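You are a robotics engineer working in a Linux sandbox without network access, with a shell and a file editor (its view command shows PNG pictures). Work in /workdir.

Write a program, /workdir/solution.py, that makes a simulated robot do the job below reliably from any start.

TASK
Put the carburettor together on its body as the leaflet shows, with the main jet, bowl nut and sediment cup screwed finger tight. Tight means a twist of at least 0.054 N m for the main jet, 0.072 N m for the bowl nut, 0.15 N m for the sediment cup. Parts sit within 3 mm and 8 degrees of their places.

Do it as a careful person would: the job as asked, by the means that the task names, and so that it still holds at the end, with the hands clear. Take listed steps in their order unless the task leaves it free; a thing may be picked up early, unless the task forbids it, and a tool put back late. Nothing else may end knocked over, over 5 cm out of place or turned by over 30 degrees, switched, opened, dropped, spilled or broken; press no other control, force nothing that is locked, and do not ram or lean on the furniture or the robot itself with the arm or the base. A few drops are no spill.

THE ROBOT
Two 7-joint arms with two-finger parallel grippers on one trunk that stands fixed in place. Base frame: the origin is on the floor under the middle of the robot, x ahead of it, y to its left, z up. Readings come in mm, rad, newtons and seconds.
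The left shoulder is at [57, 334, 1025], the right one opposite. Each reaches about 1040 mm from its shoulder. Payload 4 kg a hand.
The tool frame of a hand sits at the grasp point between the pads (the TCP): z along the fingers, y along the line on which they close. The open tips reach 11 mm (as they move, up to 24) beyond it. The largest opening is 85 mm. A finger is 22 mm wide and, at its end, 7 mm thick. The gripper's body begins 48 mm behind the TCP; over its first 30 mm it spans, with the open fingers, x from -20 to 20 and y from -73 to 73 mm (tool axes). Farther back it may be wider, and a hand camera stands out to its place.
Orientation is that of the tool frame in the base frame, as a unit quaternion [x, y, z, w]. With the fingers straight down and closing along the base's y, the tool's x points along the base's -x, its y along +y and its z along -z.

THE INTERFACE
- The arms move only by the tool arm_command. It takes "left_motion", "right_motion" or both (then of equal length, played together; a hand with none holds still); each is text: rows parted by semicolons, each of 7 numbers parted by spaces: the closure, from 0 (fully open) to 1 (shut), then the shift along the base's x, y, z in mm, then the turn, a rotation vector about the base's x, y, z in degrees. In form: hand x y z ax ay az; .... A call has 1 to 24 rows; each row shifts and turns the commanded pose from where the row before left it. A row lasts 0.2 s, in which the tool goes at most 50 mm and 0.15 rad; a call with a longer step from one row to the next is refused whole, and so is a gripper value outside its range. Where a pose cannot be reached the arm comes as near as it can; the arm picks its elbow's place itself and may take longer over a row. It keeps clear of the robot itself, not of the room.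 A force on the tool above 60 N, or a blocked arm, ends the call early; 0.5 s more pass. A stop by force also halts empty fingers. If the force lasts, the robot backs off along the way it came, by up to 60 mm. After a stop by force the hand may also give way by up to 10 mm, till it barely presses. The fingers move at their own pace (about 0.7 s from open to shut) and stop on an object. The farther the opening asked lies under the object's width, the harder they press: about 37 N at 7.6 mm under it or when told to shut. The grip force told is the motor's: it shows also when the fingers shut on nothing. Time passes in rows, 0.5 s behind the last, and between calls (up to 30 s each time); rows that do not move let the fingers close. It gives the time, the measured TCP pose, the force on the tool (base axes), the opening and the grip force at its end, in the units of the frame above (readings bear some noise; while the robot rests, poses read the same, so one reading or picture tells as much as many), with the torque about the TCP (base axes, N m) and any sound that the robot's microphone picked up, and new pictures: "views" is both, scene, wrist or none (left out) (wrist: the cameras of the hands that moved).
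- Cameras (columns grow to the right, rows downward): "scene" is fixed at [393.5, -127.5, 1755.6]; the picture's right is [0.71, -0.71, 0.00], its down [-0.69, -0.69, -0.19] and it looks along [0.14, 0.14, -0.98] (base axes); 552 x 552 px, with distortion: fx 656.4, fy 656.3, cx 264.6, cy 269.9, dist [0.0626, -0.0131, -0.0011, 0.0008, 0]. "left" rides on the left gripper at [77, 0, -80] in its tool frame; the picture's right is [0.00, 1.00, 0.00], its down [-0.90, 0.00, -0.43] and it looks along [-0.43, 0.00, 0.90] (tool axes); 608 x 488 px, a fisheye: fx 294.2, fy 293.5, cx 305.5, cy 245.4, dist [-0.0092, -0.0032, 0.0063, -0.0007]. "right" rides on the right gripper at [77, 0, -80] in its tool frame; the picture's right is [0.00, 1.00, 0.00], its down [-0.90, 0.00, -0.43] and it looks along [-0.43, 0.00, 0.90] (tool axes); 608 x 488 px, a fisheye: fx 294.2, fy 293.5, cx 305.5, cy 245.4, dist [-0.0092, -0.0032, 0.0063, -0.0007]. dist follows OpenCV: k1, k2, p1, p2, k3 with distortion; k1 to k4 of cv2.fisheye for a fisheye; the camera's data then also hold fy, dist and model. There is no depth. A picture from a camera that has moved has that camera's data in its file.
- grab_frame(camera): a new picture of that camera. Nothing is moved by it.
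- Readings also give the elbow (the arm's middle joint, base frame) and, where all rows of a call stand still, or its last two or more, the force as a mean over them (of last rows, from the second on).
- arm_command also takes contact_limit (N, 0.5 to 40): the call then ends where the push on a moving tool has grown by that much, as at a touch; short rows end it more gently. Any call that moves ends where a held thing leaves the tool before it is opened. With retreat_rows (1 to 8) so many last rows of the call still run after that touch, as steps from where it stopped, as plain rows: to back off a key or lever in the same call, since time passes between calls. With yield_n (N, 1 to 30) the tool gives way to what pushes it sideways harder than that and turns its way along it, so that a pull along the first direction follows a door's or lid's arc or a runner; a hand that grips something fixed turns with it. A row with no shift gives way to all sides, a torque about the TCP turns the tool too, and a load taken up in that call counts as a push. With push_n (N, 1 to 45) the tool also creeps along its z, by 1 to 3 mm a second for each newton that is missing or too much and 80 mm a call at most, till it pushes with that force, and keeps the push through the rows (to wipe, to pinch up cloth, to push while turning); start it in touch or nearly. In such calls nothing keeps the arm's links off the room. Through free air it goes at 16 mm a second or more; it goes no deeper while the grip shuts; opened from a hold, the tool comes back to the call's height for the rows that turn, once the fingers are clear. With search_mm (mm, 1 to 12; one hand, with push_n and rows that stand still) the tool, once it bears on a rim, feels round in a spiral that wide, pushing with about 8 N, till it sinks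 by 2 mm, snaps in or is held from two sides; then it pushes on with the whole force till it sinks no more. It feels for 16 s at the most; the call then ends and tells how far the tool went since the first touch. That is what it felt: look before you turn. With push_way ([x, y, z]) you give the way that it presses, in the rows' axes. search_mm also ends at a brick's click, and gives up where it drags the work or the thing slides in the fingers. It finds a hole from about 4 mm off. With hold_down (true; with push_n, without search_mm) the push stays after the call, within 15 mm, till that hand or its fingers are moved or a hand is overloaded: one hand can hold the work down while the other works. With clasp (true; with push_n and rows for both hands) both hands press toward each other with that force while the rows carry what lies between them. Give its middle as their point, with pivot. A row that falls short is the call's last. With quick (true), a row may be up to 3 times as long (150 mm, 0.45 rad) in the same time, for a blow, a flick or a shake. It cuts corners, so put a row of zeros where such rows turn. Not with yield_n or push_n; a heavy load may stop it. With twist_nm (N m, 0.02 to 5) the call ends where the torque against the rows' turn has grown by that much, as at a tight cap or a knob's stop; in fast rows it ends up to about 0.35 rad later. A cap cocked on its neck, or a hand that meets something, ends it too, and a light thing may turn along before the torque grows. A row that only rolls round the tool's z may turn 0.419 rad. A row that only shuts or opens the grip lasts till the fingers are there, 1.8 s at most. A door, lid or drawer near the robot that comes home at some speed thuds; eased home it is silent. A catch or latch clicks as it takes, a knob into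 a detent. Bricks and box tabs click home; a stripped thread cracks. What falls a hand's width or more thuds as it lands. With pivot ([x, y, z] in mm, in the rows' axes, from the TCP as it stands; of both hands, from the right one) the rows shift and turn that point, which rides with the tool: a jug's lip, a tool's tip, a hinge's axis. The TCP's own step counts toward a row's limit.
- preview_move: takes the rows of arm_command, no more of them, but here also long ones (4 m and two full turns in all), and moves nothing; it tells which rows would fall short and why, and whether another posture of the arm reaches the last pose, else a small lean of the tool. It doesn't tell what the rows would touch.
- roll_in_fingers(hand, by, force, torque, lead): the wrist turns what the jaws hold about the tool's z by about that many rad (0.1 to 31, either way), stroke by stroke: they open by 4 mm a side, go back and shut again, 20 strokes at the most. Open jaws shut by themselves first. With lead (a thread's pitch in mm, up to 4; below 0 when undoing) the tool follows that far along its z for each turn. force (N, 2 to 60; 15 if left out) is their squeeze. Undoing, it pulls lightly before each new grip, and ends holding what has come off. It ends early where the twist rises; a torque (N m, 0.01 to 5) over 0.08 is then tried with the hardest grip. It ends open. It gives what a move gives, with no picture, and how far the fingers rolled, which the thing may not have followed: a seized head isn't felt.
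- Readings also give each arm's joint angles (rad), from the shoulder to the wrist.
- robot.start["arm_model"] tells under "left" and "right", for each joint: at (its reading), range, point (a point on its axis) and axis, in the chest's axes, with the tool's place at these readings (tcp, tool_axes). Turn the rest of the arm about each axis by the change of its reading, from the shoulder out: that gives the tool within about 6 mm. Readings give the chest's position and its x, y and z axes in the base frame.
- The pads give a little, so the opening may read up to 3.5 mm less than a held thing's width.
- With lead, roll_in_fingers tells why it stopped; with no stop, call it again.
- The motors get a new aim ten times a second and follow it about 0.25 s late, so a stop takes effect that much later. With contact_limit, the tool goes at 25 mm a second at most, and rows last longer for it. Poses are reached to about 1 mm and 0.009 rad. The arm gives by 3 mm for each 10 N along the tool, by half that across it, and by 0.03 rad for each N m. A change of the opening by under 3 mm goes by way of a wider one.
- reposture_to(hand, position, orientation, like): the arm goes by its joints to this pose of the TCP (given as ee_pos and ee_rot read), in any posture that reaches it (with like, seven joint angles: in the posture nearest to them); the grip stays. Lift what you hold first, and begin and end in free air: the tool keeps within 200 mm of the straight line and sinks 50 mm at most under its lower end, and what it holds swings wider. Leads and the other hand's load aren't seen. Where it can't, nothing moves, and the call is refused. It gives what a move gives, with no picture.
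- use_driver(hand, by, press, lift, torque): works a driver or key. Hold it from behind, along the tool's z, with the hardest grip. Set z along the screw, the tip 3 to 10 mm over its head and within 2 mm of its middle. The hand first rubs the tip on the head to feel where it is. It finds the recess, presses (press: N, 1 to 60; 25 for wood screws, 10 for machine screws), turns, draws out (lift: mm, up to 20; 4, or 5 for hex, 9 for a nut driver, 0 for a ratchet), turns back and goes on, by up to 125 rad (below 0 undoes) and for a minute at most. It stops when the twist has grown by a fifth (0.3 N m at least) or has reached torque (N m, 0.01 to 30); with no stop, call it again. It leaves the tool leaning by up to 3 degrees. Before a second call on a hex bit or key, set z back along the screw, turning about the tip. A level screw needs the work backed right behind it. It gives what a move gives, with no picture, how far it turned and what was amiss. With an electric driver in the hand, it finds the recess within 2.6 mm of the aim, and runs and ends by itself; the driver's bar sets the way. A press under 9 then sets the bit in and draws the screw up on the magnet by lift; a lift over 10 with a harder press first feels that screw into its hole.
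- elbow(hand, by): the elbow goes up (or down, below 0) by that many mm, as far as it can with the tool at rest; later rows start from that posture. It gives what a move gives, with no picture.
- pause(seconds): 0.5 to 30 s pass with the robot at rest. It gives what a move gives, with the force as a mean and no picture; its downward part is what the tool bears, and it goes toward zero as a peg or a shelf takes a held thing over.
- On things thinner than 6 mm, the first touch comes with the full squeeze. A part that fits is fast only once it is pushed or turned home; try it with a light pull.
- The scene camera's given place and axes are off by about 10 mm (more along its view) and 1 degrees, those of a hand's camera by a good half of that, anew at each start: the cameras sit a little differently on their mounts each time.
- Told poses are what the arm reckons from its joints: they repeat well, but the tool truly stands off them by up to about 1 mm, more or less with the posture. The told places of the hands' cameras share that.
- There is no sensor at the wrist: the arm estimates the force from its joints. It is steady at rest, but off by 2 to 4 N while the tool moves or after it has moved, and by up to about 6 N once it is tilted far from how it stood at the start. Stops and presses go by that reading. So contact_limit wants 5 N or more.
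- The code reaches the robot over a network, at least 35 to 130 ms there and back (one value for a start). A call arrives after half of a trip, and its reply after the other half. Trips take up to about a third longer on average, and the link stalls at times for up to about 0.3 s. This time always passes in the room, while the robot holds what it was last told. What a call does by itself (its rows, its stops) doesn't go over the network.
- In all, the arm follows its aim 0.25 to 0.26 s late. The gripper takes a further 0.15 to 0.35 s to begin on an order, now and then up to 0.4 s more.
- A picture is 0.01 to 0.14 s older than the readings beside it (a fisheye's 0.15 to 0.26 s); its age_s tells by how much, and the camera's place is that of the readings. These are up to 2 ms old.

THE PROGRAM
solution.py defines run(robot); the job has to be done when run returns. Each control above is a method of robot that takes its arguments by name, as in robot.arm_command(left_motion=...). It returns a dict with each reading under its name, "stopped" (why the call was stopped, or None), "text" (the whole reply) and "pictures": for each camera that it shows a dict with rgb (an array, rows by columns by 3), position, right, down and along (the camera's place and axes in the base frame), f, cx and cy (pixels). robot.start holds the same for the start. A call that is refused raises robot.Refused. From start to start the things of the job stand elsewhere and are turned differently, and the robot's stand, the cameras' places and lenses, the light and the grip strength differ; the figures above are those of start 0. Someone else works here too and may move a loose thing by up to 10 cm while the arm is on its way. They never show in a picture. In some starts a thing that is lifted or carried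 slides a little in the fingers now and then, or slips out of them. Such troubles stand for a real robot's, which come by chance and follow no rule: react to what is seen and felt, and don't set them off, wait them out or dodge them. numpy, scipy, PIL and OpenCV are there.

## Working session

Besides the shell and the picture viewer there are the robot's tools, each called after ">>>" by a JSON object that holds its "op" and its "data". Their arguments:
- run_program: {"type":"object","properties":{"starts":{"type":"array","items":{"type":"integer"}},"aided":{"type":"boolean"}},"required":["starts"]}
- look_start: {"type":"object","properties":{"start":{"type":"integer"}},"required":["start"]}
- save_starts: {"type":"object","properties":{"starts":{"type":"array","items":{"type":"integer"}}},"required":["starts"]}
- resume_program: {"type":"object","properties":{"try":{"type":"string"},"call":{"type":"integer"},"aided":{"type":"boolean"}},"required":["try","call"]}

Start 0 reads:
time_s: 0.0
left_ee_pos: [477.9, 258.8, 1086.6]
left_ee_rot: [0.0, 1.0, 0.0, 0.0]
left_wrist_force: [0.0, 0.0, 0.0]
left_ft_torque: [0.0, 0.0, 0.0]
left_finger_gap: 85.3
left_finger_force: 0.1
left_joint angles: [-0.581, 0.543, -1.288, 1.388, 0.52, 1.585, 2.487]
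left_elbow: [232.0, 455.1, 1388.1]
right_ee_pos: [431.0, -160.4, 1103.1]
right_ee_rot: [-0.001, 1.0, 0.0, 0.0]
right_wrist_force: [0.0, 0.0, 0.0]
right_ft_torque: [0.0, 0.0, 0.0]
right_finger_gap: 85.3
right_finger_force: 0.1
right_joint angles: [-0.084, 0.297, -0.709, 1.398, 0.192, 1.515, 2.529]
right_elbow: [178.1, -347.1, 1427.9]
chest position: [-0.0, 0.1, 1024.6]
chest axes: [[1.0, 0.0, 0.0], [0.0, 1.0, 0.0], [0.0, 0.0, 1.0]]
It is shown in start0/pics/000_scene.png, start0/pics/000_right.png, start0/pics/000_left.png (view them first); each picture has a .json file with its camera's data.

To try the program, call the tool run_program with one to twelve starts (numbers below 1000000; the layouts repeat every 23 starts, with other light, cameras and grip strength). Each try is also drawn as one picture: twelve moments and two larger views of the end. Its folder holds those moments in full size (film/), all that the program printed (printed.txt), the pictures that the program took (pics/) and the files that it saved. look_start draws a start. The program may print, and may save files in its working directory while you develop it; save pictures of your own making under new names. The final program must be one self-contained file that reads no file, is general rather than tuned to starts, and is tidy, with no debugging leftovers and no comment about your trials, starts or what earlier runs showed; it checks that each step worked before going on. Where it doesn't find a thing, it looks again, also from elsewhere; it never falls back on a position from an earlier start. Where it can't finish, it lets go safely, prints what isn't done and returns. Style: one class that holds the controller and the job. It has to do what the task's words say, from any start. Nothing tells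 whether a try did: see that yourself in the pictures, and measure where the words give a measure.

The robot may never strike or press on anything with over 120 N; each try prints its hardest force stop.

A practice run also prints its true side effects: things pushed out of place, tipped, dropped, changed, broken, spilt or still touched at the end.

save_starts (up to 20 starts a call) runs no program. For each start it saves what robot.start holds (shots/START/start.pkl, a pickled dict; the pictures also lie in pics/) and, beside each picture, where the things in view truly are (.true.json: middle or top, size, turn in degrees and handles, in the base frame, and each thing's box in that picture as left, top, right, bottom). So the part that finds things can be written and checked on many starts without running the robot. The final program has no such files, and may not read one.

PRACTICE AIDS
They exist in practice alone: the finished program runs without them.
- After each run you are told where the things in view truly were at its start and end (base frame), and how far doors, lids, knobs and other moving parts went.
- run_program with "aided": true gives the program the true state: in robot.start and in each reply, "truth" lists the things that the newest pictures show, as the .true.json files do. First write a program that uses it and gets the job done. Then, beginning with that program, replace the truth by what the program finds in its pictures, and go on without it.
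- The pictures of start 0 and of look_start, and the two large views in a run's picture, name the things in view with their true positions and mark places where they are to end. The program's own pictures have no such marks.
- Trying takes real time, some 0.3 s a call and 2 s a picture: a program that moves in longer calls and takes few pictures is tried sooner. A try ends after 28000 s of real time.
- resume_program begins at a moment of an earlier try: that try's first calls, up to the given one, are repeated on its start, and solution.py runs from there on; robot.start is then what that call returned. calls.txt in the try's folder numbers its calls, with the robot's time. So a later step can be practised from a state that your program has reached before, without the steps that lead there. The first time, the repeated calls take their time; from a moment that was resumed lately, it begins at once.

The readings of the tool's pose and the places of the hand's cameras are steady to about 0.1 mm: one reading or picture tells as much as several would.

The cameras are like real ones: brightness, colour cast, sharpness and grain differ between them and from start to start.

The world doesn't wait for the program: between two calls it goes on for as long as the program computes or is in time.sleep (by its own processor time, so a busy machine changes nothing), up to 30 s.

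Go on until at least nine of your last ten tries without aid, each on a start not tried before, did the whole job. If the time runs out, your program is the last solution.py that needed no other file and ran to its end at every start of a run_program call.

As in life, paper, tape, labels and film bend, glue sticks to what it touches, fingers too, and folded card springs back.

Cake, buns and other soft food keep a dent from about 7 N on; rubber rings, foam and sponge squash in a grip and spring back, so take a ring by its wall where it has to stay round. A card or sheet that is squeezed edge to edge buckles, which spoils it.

```bash
cd /workdir; ls -laR . | head -100; for f in start0/pics/*.json; do echo $f; cat $f; echo; done
```

```text
.:
total 16
drwxr-xr-x  4 agent agent 4096 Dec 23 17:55 .
drwxr-xr-x 22 root  root  4096 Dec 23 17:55 ..
drwxr-xr-x  2 agent agent 4096 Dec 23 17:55 pics
drwxr-xr-x  3 agent agent 4096 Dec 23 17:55 start0

./pics:
total 8
drwxr-xr-x 2 agent agent 4096 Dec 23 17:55 .
drwxr-xr-x 4 agent agent 4096 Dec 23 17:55 ..

./start0:
total 12
drwxr-xr-x 3 agent agent 4096 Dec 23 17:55 .
drwxr-xr-x 4 agent agent 4096 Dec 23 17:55 ..
drwxr-xr-x 2 agent agent 4096 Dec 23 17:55 pics

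./start0/pics:
total 1264
drwxr-xr-x 2 agent agent   4096 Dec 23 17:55 .
drwxr-xr-x 3 agent agent   4096 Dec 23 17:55 ..
-rw-r--r-- 1 agent agent    273 Jan  1  1970 000_left.json
-rw-r--r-- 1 agent agent 418191 Jan  1  1970 000_left.png
-rw-r--r-- 1 agent agent    270 Jan  1  1970 000_right.json
-rw-r--r-- 1 agent agent 383604 Jan  1  1970 000_right.png
-rw-r--r-- 1 agent agent    276 Jan  1  1970 000_scene.json
-rw-r--r-- 1 agent agent 466394 Jan  1  1970 000_scene.png
start0/pics/000_left.json
{"position": [399.6, 259.8, 1167.6], "right": [0.0005, 1.0, -0.0008], "down": [0.9024, -0.0002, 0.4309], "along": [0.4309, -0.0009, -0.9024], "f": 294.2, "cx": 305.5, "cy": 245.4, "fy": 293.5, "dist": [-0.0092, -0.0032, 0.0063, -0.0007], "model": "fisheye", "age_s": 0.205}
start0/pics/000_right.json
{"position": [353.5, -160.6, 1182.0], "right": [-0.0005, 1.0, -0.0002], "down": [0.9023, 0.0005, 0.4311], "along": [0.4311, -0.0, -0.9023], "f": 294.2, "cx": 305.5, "cy": 245.4, "fy": 293.5, "dist": [-0.0092, -0.0032, 0.0063, -0.0007], "model": "fisheye", "age_s": 0.17}
start0/pics/000_scene.json
{"position": [393.5, -127.5, 1755.6], "right": [0.7067, -0.7075, 0.0], "down": [-0.6943, -0.6934, -0.1928], "along": [0.1364, 0.1362, -0.9812], "f": 656.4, "cx": 264.6, "cy": 269.9, "fy": 656.3, "dist": [0.0626, -0.0131, -0.0011, 0.0008, 0], "model": "radial", "age_s": 0.038}
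```

View /workdir/start0/pics/000_scene.png

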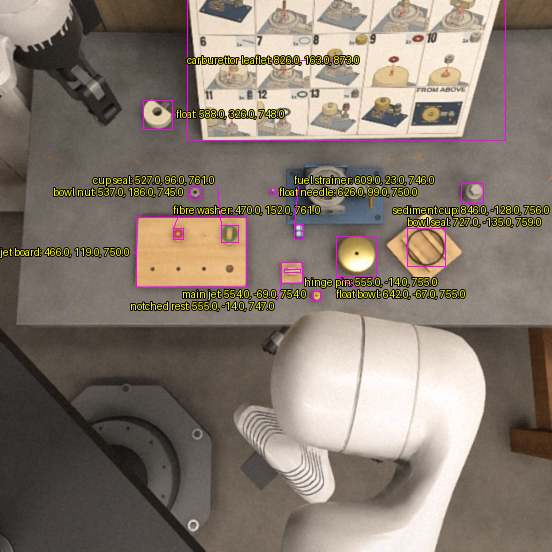

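View /workdir/start0/pics/000_right.png

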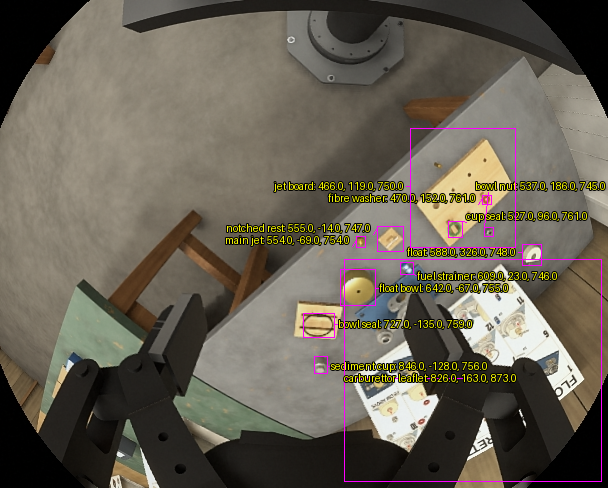

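View /workdir/start0/pics/000_left.png

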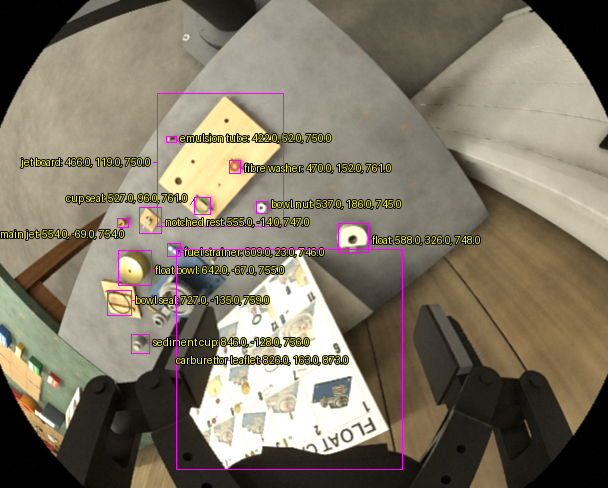

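>>> {"op": "save_starts", "data": {"starts": [0,1,2,3,4,5,6,7,8,9,10,11]}}

```text
shots/0: start.pkl, pics/000_scene.true.json, pics/000_right.true.json, pics/000_left.true.json
shots/1: start.pkl, pics/000_scene.true.json, pics/000_right.true.json, pics/000_left.true.json
shots/2: start.pkl, pics/000_scene.true.json, pics/000_right.true.json, pics/000_left.true.json
shots/3: start.pkl, pics/000_scene.true.json, pics/000_right.true.json, pics/000_left.true.json
shots/4: start.pkl, pics/000_scene.true.json, pics/000_right.true.json, pics/000_left.true.json
shots/5: start.pkl, pics/000_scene.true.json, pics/000_right.true.json, pics/000_left.true.json
shots/6: start.pkl, pics/000_scene.true.json, pics/000_right.true.json, pics/000_left.true.json
shots/7: start.pkl, pics/000_scene.true.json, pics/000_right.true.json, pics/000_left.true.json
shots/8: start.pkl, pics/000_scene.true.json, pics/000_right.true.json, pics/000_left.true.json
shots/9: start.pkl, pics/000_scene.true.json, pics/000_right.true.json, pics/000_left.true.json
shots/10: start.pkl, pics/000_scene.true.json, pics/000_right.true.json, pics/000_left.true.json
shots/11: start.pkl, pics/000_scene.true.json, pics/000_right.true.json, pics/000_left.true.json
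```

```bash
cd /workdir; nproc; free -g; python3 -c "import cv2, numpy, scipy; print(cv2.__version__, numpy.__version__, scipy.__version__)"; pip list 2>/dev/null; python3 --version
```

```text
2
               total        used        free      shared  buff/cache   available
Mem:               3           0           3           0           0           3
Swap:              0           0           0
4.12.0 2.3.5 1.16.1
Python 3.13.15
```

```bash
cd /workdir; ls -R shots/0; for c in scene left right; do echo $c; cat shots/0/pics/000_$c.true.json; echo; done; python3 -c "
import pickle
d=pickle.load(open('shots/0/start.pkl','rb'))
for k,v in d.items():
    if k=='pictures':
        for c,p in v.items(): print(c,{a:(b if a!='rgb' else b.shape) for a,b in p.items()})
    else: print(k,repr(v))
"
```

```text
shots/0:
pics
start.pkl

shots/0/pics:
000_left.json
000_left.png
000_left.true.json
000_right.json
000_right.png
000_right.true.json
000_scene.json
000_scene.png
000_scene.true.json
scene
{"time_s": 0.0, "things": [{"name": "emulsion tube", "centre": [422.0, 52.0, 750.0], "size": [6.0, 6.0, 20.0], "yaw": -122.0, "tilt": 0, "foot_top_z": [740.0, 760.0]}, {"name": "float needle", "centre": [626.0, 99.0, 750.0], "size": [6.0, 6.0, 20.0], "yaw": 8.0, "tilt": 0, "foot_top_z": [740.0, 760.0], "box": [271, 188, 275, 194]}, {"name": "float", "centre": [588.0, 326.0, 748.0], "size": [46.0, 46.0, 16.0], "yaw": 97.0, "tilt": 0, "foot_top_z": [740.0, 756.0], "box": [143, 100, 172, 129]}, {"name": "hinge pin", "centre": [555.0, -14.0, 755.0], "size": [26.0, 3.0, 3.0], "yaw": -43.0, "tilt": 15, "foot_top_z": [753.0, 756.0], "box": [284, 269, 300, 272]}, {"name": "bowl seal", "centre": [727.0, -135.0, 759.0], "size": [59.0, 59.0, 2.0], "yaw": -6.0, "tilt": 0, "foot_top_z": [758.0,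 760.0], "box": [407, 228, 445, 266]}, {"name": "float bowl", "centre": [642.0, -67.0, 755.0], "size": [59.0, 59.0, 30.0], "yaw": 49.0, "tilt": 0, "foot_top_z": [740.0, 770.0], "box": [336, 236, 376, 276]}, {"name": "fibre washer", "centre": [470.0, 152.0, 761.0], "size": [16.0, 16.0, 2.0], "yaw": -45.0, "tilt": 0, "foot_top_z": [760.0, 762.0], "box": [173, 228, 183, 239]}, {"name": "fuel strainer", "centre": [609.0, 23.0, 746.0], "size": [12.0, 12.0, 22.0], "yaw": -43.0, "tilt": 90, "foot_top_z": [738.0, 754.0], "box": [294, 224, 303, 239]}, {"name": "cup seal", "centre": [527.0, 96.0, 761.0], "size": [27.0, 27.0, 2.0], "yaw": -45.0, "tilt": 0, "foot_top_z": [760.0, 762.0], "box": [221, 225, 238, 242]}, {"name": "main jet", "centre": [554.0, -69.0, 754.0], "size": [12.0, 14.0, 28.0], "yaw": -46.0, "tilt": 0, "foot_top_z": [740.0, 768.0], "box": [313, 291, 320, 301]}, {"name": "bowl nut", "centre": [537.0, 186.0, 745.0], "size": [14.0, 16.0, 11.0], "yaw": 21.0, "tilt": 0, "foot_top_z": [740.0, 751.0], "box": [190, 187, 200, 199]}, {"name": "sediment cup", "centre": [846.0, -128.0, 756.0], "size": [26.0, 26.0, 33.0], "yaw": 52.0, "tilt": 0, "foot_top_z": [740.0, 773.0], "box": [461, 183, 483, 203]}, {"name": "jet board", "centre": [466.0, 119.0, 750.0], "size": [170.0, 110.0, 20.0], "yaw": -45.0, "tilt": 0, "foot_top_z": [740.0, 760.0], "box": [136, 217, 246, 287]}, {"name": "notched rest", "centre": [555.0, -14.0, 747.0], "size": [32.0, 32.0, 15.0], "yaw": -43.0, "tilt": 0, "foot_top_z": [740.0, 755.0], "box": [281, 262, 302, 283]}, {"name": "carburettor leaflet", "centre": [826.0, 163.0, 873.0], "size": [420.0, 193.0, 265.0], "yaw": -44.0, "tilt": 0, "foot_top_z": [740.0, 1005.0], "box": [187, -21, 505, 140]}]}
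left
{"time_s": 0.0, "things": [{"name": "emulsion tube", "centre": [422.0, 52.0, 750.0], "size": [6.0, 6.0, 20.0], "yaw": -122.0, "tilt": 0, "foot_top_z": [740.0, 760.0], "box": [166, 136, 176, 142]}, {"name": "float needle", "centre": [626.0, 99.0, 750.0], "size": [6.0, 6.0, 20.0], "yaw": 8.0, "tilt": 0, "foot_top_z": [740.0, 760.0]}, {"name": "float", "centre": [588.0, 326.0, 748.0], "size": [46.0, 46.0, 16.0], "yaw": 97.0, "tilt": 0, "foot_top_z": [740.0, 756.0], "box": [338, 223, 368, 252]}, {"name": "hinge pin", "centre": [555.0, -14.0, 755.0], "size": [26.0, 3.0, 3.0], "yaw": -43.0, "tilt": 15, "foot_top_z": [753.0, 756.0]}, {"name": "bowl seal", "centre": [727.0, -135.0, 759.0], "size": [59.0, 59.0, 2.0], "yaw": -6.0, "tilt": 0, "foot_top_z": [758.0, 760.0], "box": [107, 290, 131, 315]}, {"name": "float bowl", "centre": [642.0, -67.0, 755.0], "size": [59.0, 59.0, 30.0], "yaw": 49.0, "tilt": 0, "foot_top_z": [740.0, 770.0], "box": [118, 250, 151, 285]}, {"name": "fibre washer", "centre": [470.0, 152.0, 761.0], "size": [16.0, 16.0, 2.0], "yaw": -45.0, "tilt": 0, "foot_top_z": [760.0, 762.0], "box": [229, 160, 240, 173]}, {"name": "fuel strainer", "centre": [609.0, 23.0, 746.0], "size": [12.0, 12.0, 22.0], "yaw": -43.0, "tilt": 90, "foot_top_z": [738.0, 754.0], "box": [167, 243, 180, 256]}, {"name": "cup seal", "centre": [527.0, 96.0, 761.0], "size": [27.0, 27.0, 2.0], "yaw": -45.0, "tilt": 0, "foot_top_z": [760.0, 762.0], "box": [194, 197, 210, 214]}, {"name": "main jet", "centre": [554.0, -69.0, 754.0], "size": [12.0, 14.0, 28.0], "yaw": -46.0, "tilt": 0, "foot_top_z": [740.0, 768.0], "box": [117, 218, 128, 227]}, {"name": "bowl nut", "centre": [537.0, 186.0, 745.0], "size": [14.0, 16.0, 11.0], "yaw": 21.0, "tilt": 0, "foot_top_z": [740.0, 751.0], "box": [256, 201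, 267, 213]}, {"name": "sediment cup", "centre": [846.0, -128.0, 756.0], "size": [26.0, 26.0, 33.0], "yaw": 52.0, "tilt": 0, "foot_top_z": [740.0, 773.0], "box": [131, 334, 149, 353]}, {"name": "jet board", "centre": [466.0, 119.0, 750.0], "size": [170.0, 110.0, 20.0], "yaw": -45.0, "tilt": 0, "foot_top_z": [740.0, 760.0], "box": [157, 93, 283, 226]}, {"name": "notched rest", "centre": [555.0, -14.0, 747.0], "size": [32.0, 32.0, 15.0], "yaw": -43.0, "tilt": 0, "foot_top_z": [740.0, 755.0], "box": [139, 207, 161, 233]}, {"name": "carburettor leaflet", "centre": [826.0, 163.0, 873.0], "size": [420.0, 193.0, 265.0], "yaw": -44.0, "tilt": 0, "foot_top_z": [740.0, 1005.0], "box": [176, 249, 402, 469]}]}
right
{"time_s": 0.0, "things": [{"name": "emulsion tube", "centre": [422.0, 52.0, 750.0], "size": [6.0, 6.0, 20.0], "yaw": -122.0, "tilt": 0, "foot_top_z": [740.0, 760.0]}, {"name": "float needle", "centre": [626.0, 99.0, 750.0], "size": [6.0, 6.0, 20.0], "yaw": 8.0, "tilt": 0, "foot_top_z": [740.0, 760.0]}, {"name": "float", "centre": [588.0, 326.0, 748.0], "size": [46.0, 46.0, 16.0], "yaw": 97.0, "tilt": 0, "foot_top_z": [740.0, 756.0], "box": [522, 244, 541, 265]}, {"name": "hinge pin", "centre": [555.0, -14.0, 755.0], "size": [26.0, 3.0, 3.0], "yaw": -43.0, "tilt": 15, "foot_top_z": [753.0, 756.0]}, {"name": "bowl seal", "centre": [727.0, -135.0, 759.0], "size": [59.0, 59.0, 2.0], "yaw": -6.0, "tilt": 0, "foot_top_z": [758.0, 760.0], "box": [303, 313, 334, 337]}, {"name": "float bowl", "centre": [642.0, -67.0, 755.0], "size": [59.0, 59.0, 30.0], "yaw": 49.0, "tilt": 0, "foot_top_z": [740.0, 770.0], "box": [340, 269, 375, 305]}, {"name": "fibre washer", "centre": [470.0, 152.0, 761.0], "size": [16.0, 16.0, 2.0], "yaw": -45.0, "tilt": 0, "foot_top_z": [760.0, 762.0], "box":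 [482, 195, 491, 204]}, {"name": "fuel strainer", "centre": [609.0, 23.0, 746.0], "size": [12.0, 12.0, 22.0], "yaw": -43.0, "tilt": 90, "foot_top_z": [738.0, 754.0], "box": [400, 262, 413, 274]}, {"name": "cup seal", "centre": [527.0, 96.0, 761.0], "size": [27.0, 27.0, 2.0], "yaw": -45.0, "tilt": 0, "foot_top_z": [760.0, 762.0], "box": [448, 221, 462, 237]}, {"name": "main jet", "centre": [554.0, -69.0, 754.0], "size": [12.0, 14.0, 28.0], "yaw": -46.0, "tilt": 0, "foot_top_z": [740.0, 768.0], "box": [356, 236, 365, 247]}, {"name": "bowl nut", "centre": [537.0, 186.0, 745.0], "size": [14.0, 16.0, 11.0], "yaw": 21.0, "tilt": 0, "foot_top_z": [740.0, 751.0], "box": [484, 227, 493, 236]}, {"name": "sediment cup", "centre": [846.0, -128.0, 756.0], "size": [26.0, 26.0, 33.0], "yaw": 52.0, "tilt": 0, "foot_top_z": [740.0, 773.0], "box": [314, 356, 327, 373]}, {"name": "jet board", "centre": [466.0, 119.0, 750.0], "size": [170.0, 110.0, 20.0], "yaw": -45.0, "tilt": 0, "foot_top_z": [740.0, 760.0], "box": [410, 128, 515, 247]}, {"name": "notched rest", "centre": [555.0, -14.0, 747.0], "size": [32.0, 32.0, 15.0], "yaw": -43.0, "tilt": 0, "foot_top_z": [740.0, 755.0], "box": [377, 226, 403, 251]}, {"name": "carburettor leaflet", "centre": [826.0, 163.0, 873.0], "size": [420.0, 193.0, 265.0], "yaw": -44.0, "tilt": 0, "foot_top_z": [740.0, 1005.0], "box": [344, 259, 601, 481]}]}
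stopped None
text 'time_s: 0.0\nleft_ee_pos: [477.9, 258.8, 1086.6]\nleft_ee_rot: [0.0, 1.0, 0.0, 0.0]\nleft_wrist_force: [0.0, 0.0, 0.0]\nleft_ft_torque: [0.0, 0.0, 0.0]\nleft_finger_gap: 85.3\nleft_finger_force: 0.1\nleft_joint angles: [-0.581, 0.543, -1.288, 1.388, 0.52, 1.585, 2.487]\nleft_elbow: [232.0, 455.1, 1388.1]\nright_ee_pos: [431.0, -160.4, 1103.1]\nright_ee_rot: [-0.001, 1.0, 0.0, 0.0]\nright_wrist_force: [0.0, 0.0, 0.0]\nright_ft_torque: [0.0, 0.0, 0.0]\nright_finger_gap: 85.3\nright_finger_force: 0.1\nright_joint angles: [-0.084, 0.297, -0.709, 1.398, 0.192, 1.515, 2.529]\nright_elbow: [178.1, -347.1, 1427.9]\nchest position: [-0.0, 0.1, 1024.6]\nchest axes: [[1.0, 0.0, 0.0], [0.0, 1.0, 0.0], [0.0, 0.0, 1.0]]'
time_s 0.0
left_ee_pos [477.9, 258.8, 1086.6]
left_ee_rot [0.0, 1.0, 0.0, 0.0]
left_wrist_force [0.0, 0.0, 0.0]
left_ft_torque [0.0, 0.0, 0.0]
left_finger_gap 85.3
left_finger_force 0.1
left_joint angles [-0.581, 0.543, -1.288, 1.388, 0.52, 1.585, 2.487]
left_elbow [232.0, 455.1, 1388.1]
right_ee_pos [431.0, -160.4, 1103.1]
right_ee_rot [-0.001, 1.0, 0.0, 0.0]
right_wrist_force [0.0, 0.0, 0.0]
right_ft_torque [0.0, 0.0, 0.0]
right_finger_gap 85.3
right_finger_force 0.1
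right_joint angles [-0.084, 0.297, -0.709, 1.398, 0.192, 1.515, 2.529]
right_elbow [178.1, -347.1, 1427.9]
chest position [-0.0, 0.1, 1024.6]
chest axes [[1.0, 0.0, 0.0], [0.0, 1.0, 0.0], [0.0, 0.0, 1.0]]
scene {'position': array([ 393.5, -127.5, 1755.6]), 'right': array([ 0.7067, -0.7075,  0.    ]), 'down': array([-0.6943, -0.6934, -0.1928]), 'along': array([ 0.1364,  0.1362, -0.9812]), 'f': 656.4, 'cx': 264.6, 'cy': 269.9, 'fy': 656.3, 'dist': array([ 0.0626, -0.0131, -0.0011,  0.0008,  0.    ]), 'model': 'radial', 'age_s': 0.038, 'rgb': (552, 552, 3)}
right {'position': array([ 353.5, -160.6, 1182. ]), 'right': array([-5.e-04,  1.e+00, -2.e-04]), 'down': array([9.023e-01, 5.000e-04, 4.311e-01]), 'along': array([ 0.4311, -0.    , -0.9023]), 'f': 294.2, 'cx': 305.5, 'cy': 245.4, 'fy': 293.5, 'dist': array([-0.0092, -0.0032,  0.0063, -0.0007]), 'model': 'fisheye', 'age_s': 0.17, 'rgb': (488, 608, 3)}
left {'position': array([ 399.6,  259.8, 1167.6]), 'right': array([ 5.e-04,  1.e+00, -8.e-04]), 'down': array([ 9.024e-01, -2.000e-04,  4.309e-01]), 'along': array([ 4.309e-01, -9.000e-04, -9.024e-01]), 'f': 294.2, 'cx': 305.5, 'cy': 245.4, 'fy': 293.5, 'dist': array([-0.0092, -0.0032,  0.0063, -0.0007]), 'model': 'fisheye', 'age_s': 0.205, 'rgb': (488, 608, 3)}
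arm_model {'left': {'at': [-0.58172, 0.5428, -1.2884, 1.38701, 0.51924, 1.58546, 2.48762], 'range': [[-3.05433, 3.05433], [-2.19911, 2.19911], [-3.05433, 3.05433], [0.03491, 2.53073], [-3.05433, 3.05433], [-2.04204, 2.04204], [-3.05433, 3.05433]], 'point': [[60.0, 330.0, -128.4], [57.0, 334.5, 0.0], [144.3, 399.5, 180.1], [231.7, 454.9, 363.4], [393.8, 323.7, 369.7], [477.7, 259.2, 371.3], [477.7, 259.0, 203.9]], 'axis': [[0.0, 0.0, -1.0], [-0.5494, 0.8356, 0.0], [0.4316, 0.2838, 0.8563], [0.534, 0.6847, -0.4961], [0.7937, -0.6082, 0.015], [0.6082, 0.7938, 0.0002], [0.0004, -0.0001, -1.0]], 'slides': [False, False, False, False, False, False, False], 'tcp': [477.8, 259.0, 61.8], 'tool_axes': [[-1.0, -0.0001, -0.0004], [-0.0001, 1.0, -0.0001], [0.0004, -0.0001, -1.0]]}, 'right': {'at': [-0.0836, 0.29601, -0.7086, 1.39853, 0.19129, 1.51547, 2.52898], 'range': [[-3.05433, 3.05433], [-2.19911, 2.19911], [-3.05433, 3.05433], [0.03491, 2.53073], [-3.05433, 3.05433], [-2.04204, 2.04204], [-3.05433, 3.05433]], 'point': [[60.0, -330.0, -128.4], [59.6, -335.4, 0.0], [120.2, -346.8, 201.2], [177.8, -346.8, 403.7], [344.4, -221.8, 393.6], [430.8, -160.7, 387.8], [430.8, -160.5, 220.4]], 'axis': [[0.0, 0.0, 1.0], [0.0834, 0.9965, 0.0], [-0.2907, 0.0243, -0.9565], [-0.5569, 0.8086, 0.1899], [-0.8164, -0.575, 0.0543], [-0.5758, 0.8176, 0.0001], [-0.0007, -0.0006, 1.0]], 'slides': [False, False, False, False, False, False, False], 'tcp': [430.9, -160.4, 78.3], 'tool_axes': [[-1.0, -0.0011, -0.0007], [-0.0011, 1.0, 0.0006], [0.0007, 0.0006, -1.0]]}}
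```

>>> {"op": "save_starts", "data": {"starts": [12,13,14,15,16,17,18,19,20,21,22]}}

```text
shots/12: start.pkl, pics/000_scene.true.json, pics/000_right.true.json, pics/000_left.true.json
shots/13: start.pkl, pics/000_scene.true.json, pics/000_right.true.json, pics/000_left.true.json
shots/14: start.pkl, pics/000_scene.true.json, pics/000_right.true.json, pics/000_left.true.json
shots/15: start.pkl, pics/000_scene.true.json, pics/000_right.true.json, pics/000_left.true.json
shots/16: start.pkl, pics/000_scene.true.json, pics/000_right.true.json, pics/000_left.true.json
shots/17: start.pkl, pics/000_scene.true.json, pics/000_right.true.json, pics/000_left.true.json
shots/18: start.pkl, pics/000_scene.true.json, pics/000_right.true.json, pics/000_left.true.json
shots/19: start.pkl, pics/000_scene.true.json, pics/000_right.true.json, pics/000_left.true.json
shots/20: start.pkl, pics/000_scene.true.json, pics/000_right.true.json, pics/000_left.true.json
shots/21: start.pkl, pics/000_scene.true.json, pics/000_right.true.json, pics/000_left.true.json
shots/22: start.pkl, pics/000_scene.true.json, pics/000_right.true.json, pics/000_left.true.json
```

```bash
cd /workdir; mkdir -p v; python3 -c "
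import pickle, numpy as np, cv2, json
ims=[]
for s in range(23):
    d=pickle.load(open(f'shots/{s}/start.pkl','rb'))
    im=d['pictures']['scene']['rgb'][:,:,::-1].copy()
    p=d['pictures']['scene']
    print(s, im.shape, p['position'], p['along'], p['f'], d['pictures']['left']['rgb'].shape, d['pictures']['left']['f'],d['pictures']['left']['model'], d['left_ee_pos'], d['right_ee_pos'], d['chest position'])
    im=cv2.resize(im,(552,552))
    cv2.putText(im,str(s),(10,30),0,1,(0,0,255),2)
    ims.append(im)
ims.append(ims[0]*0)
for k in range(4):
    a=ims[k*6:k*6+6]
    cv2.imwrite(f'v/sc{k}.png',np.vstack([np.hstack(a[:3]),np.hstack(a[3:])]))
d=pickle.load(open(f'shots/0/start.pkl','rb'))
im=d['pictures']['scene']['rgb'][:,:,::-1]
cv2.imwrite('v/s0.png',cv2.resize(im[0:330,120:520],None,fx=4,fy=4,interpolation=cv2.INTER_CUBIC))
"
```

```text
0 (552, 552, 3) [ 393.5 -127.5 1755.6] [ 0.1364  0.1362 -0.9812] 656.4 (488, 608, 3) 294.2 fisheye [477.9, 258.8, 1086.6] [431.0, -160.4, 1103.1] [-0.0, 0.1, 1024.6]
1 (552, 552, 3) [  21.3  140.4 1448.8] [ 0.7104 -0.2784 -0.6464] 587.6 (488, 608, 3) 294.2 fisheye [509.8, 187.3, 1047.5] [516.7, -291.5, 1011.5] [0.1, 0.1, 1024.9]
2 (552, 552, 3) [ 115.   164.3 1605.6] [ 0.5419 -0.1964 -0.8172] 637.3 (488, 608, 3) 294.2 fisheye [470.7, 272.0, 1042.7] [442.8, -123.0, 1077.6] [-0.0, 0.1, 1024.8]
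3 (552, 552, 3) [-168.3  -95.7 1360.1] [ 0.8456  0.0634 -0.53  ] 627.6 (488, 608, 3) 294.2 fisheye [420.7, 185.4, 1084.5] [435.9, -145.9, 1119.2] [0.2, -0.3, 1024.9]
4 (552, 552, 3) [   54.6 -1178.6  1476.6] [ 0.2249  0.7114 -0.6659] 621.3 (488, 608, 3) 294.2 fisheye [375.2, -27.4, 991.6] [425.6, -439.0, 1121.3] [0.1, -0.1, 1025.0]
5 (552, 552, 3) [ 105.1  -42.7 1648.6] [ 0.5479 -0.027  -0.8361] 690.4 (488, 608, 3) 294.2 fisheye [514.2, 176.8, 1026.4] [522.3, -249.6, 1016.0] [-0.0, 0.1, 1024.6]
6 (552, 552, 3) [  22.8  294.6 1620.7] [ 0.3425 -0.5009 -0.7949] 636.9 (488, 608, 3) 294.2 fisheye [542.1, 39.1, 1095.4] [447.0, -309.5, 1107.0] [0.1, 0.0, 1024.8]
7 (552, 552, 3) [   21.5 -1138.9  1448.5] [ 0.2747  0.7281 -0.628 ] 642.9 (488, 608, 3) 294.2 fisheye [376.3, -7.1, 1020.6] [413.0, -631.9, 1056.0] [-0.0, -0.2, 1024.7]
8 (552, 552, 3) [ -22.  -554.8 1856. ] [ 0.3071 -0.0368 -0.951 ] 759.9 (488, 608, 3) 294.2 fisheye [375.2, -30.1, 1050.1] [435.1, -452.8, 1116.8] [-0.0, 0.1, 1024.8]
9 (552, 552, 3) [  -4.5  -21.9 1695.3] [ 0.4744 -0.3026 -0.8267] 759.9 (488, 608, 3) 294.2 fisheye [376.0, -17.4, 1116.0] [397.0, -546.2, 1096.6] [0.0, -0.2, 1024.9]
10 (552, 552, 3) [  978.2 -1122.2  1567.9] [-0.282   0.8012 -0.5278] 759.9 (488, 608, 3) 294.2 fisheye [452.7, 300.2, 1036.3] [511.1, -185.3, 1035.4] [-0.2, -0.1, 1025.0]
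11 (552, 552, 3) [-162.2 -912.9 1415.3] [ 0.6028  0.5422 -0.5853] 751.6 (488, 608, 3) 294.2 fisheye [454.3, -73.4, 1041.1] [441.7, -609.4, 1065.1] [0.1, 0.0, 1024.9]
12 (552, 552, 3) [ 802.7 -777.9 1538.8] [-0.2449  0.6509 -0.7186] 590.7 (488, 608, 3) 294.2 fisheye [518.8, 162.9, 1033.0] [445.9, -309.7, 1108.6] [-0.2, -0.1, 1025.0]
13 (552, 552, 3) [ 643.4 -791.3 1391.2] [-0.0988  0.7694 -0.6311] 586.2 (488, 608, 3) 294.2 fisheye [436.0, 146.4, 1089.7] [433.3, -154.0, 1102.4] [-0.1, 0.2, 1024.7]
14 (552, 552, 3) [  37.8  -16.6 1652.1] [ 0.5537  0.0579 -0.8307] 649.8 (488, 608, 3) 294.2 fisheye [464.6, 281.0, 1077.5] [493.2, -228.0, 1040.1] [0.2, 0.0, 1024.8]
15 (552, 552, 3) [  25.6  292.6 1672.3] [ 0.4049 -0.3694 -0.8365] 729.8 (488, 608, 3) 294.2 fisheye [513.3, 178.2, 1013.4] [509.8, -187.6, 1040.7] [0.0, 0.0, 1024.9]
16 (552, 552, 3) [   8.  -990.8 1442.2] [ 0.4018  0.6848 -0.608 ] 622.9 (488, 608, 3) 294.2 fisheye [376.1, -6.2, 1097.9] [325.6, -482.3, 1112.7] [0.1, -0.2, 1024.9]
17 (552, 552, 3) [ 848.  -682.1 1556.7] [-0.2864  0.6613 -0.6933] 565.9 (488, 608, 3) 294.2 fisheye [418.0, 191.9, 1070.9] [445.5, -114.6, 1064.8] [-0.3, 0.0, 1024.7]
18 (552, 552, 3) [-267.7  413.8 1609. ] [ 0.566  -0.6016 -0.5637] 759.9 (488, 608, 3) 294.2 fisheye [373.0, -48.0, 1094.2] [383.1, -531.8, 1070.3] [0.1, 0.1, 1024.7]
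19 (552, 552, 3) [  49.7  291.4 1636.8] [ 0.3218 -0.3538 -0.8782] 665.5 (488, 608, 3) 294.2 fisheye [471.9, 269.6, 1025.1] [442.0, -124.6, 1105.6] [-0.0, -0.1, 1024.7]
20 (552, 552, 3) [ -84.2 -975.9 1560.1] [ 0.4853  0.515  -0.7066] 633.3 (488, 608, 3) 294.2 fisheye [453.9, -73.3, 1047.4] [492.4, -568.0, 1021.5] [0.0, 0.1, 1024.8]
21 (552, 552, 3) [  -99.1 -1104.1  1381.8] [ 0.5162  0.6737 -0.5289] 587.8 (488, 608, 3) 294.2 fisheye [455.8, -63.4, 1121.4] [454.5, -599.6, 1058.8] [-0.1, -0.0, 1024.9]
22 (552, 552, 3) [-221.2  127.2 1274.4] [ 0.8989 -0.1347 -0.4169] 736.4 (488, 608, 3) 294.2 fisheye [432.6, 156.2, 1078.7] [435.0, -149.4, 1085.9] [0.2, 0.0, 1024.9]
```

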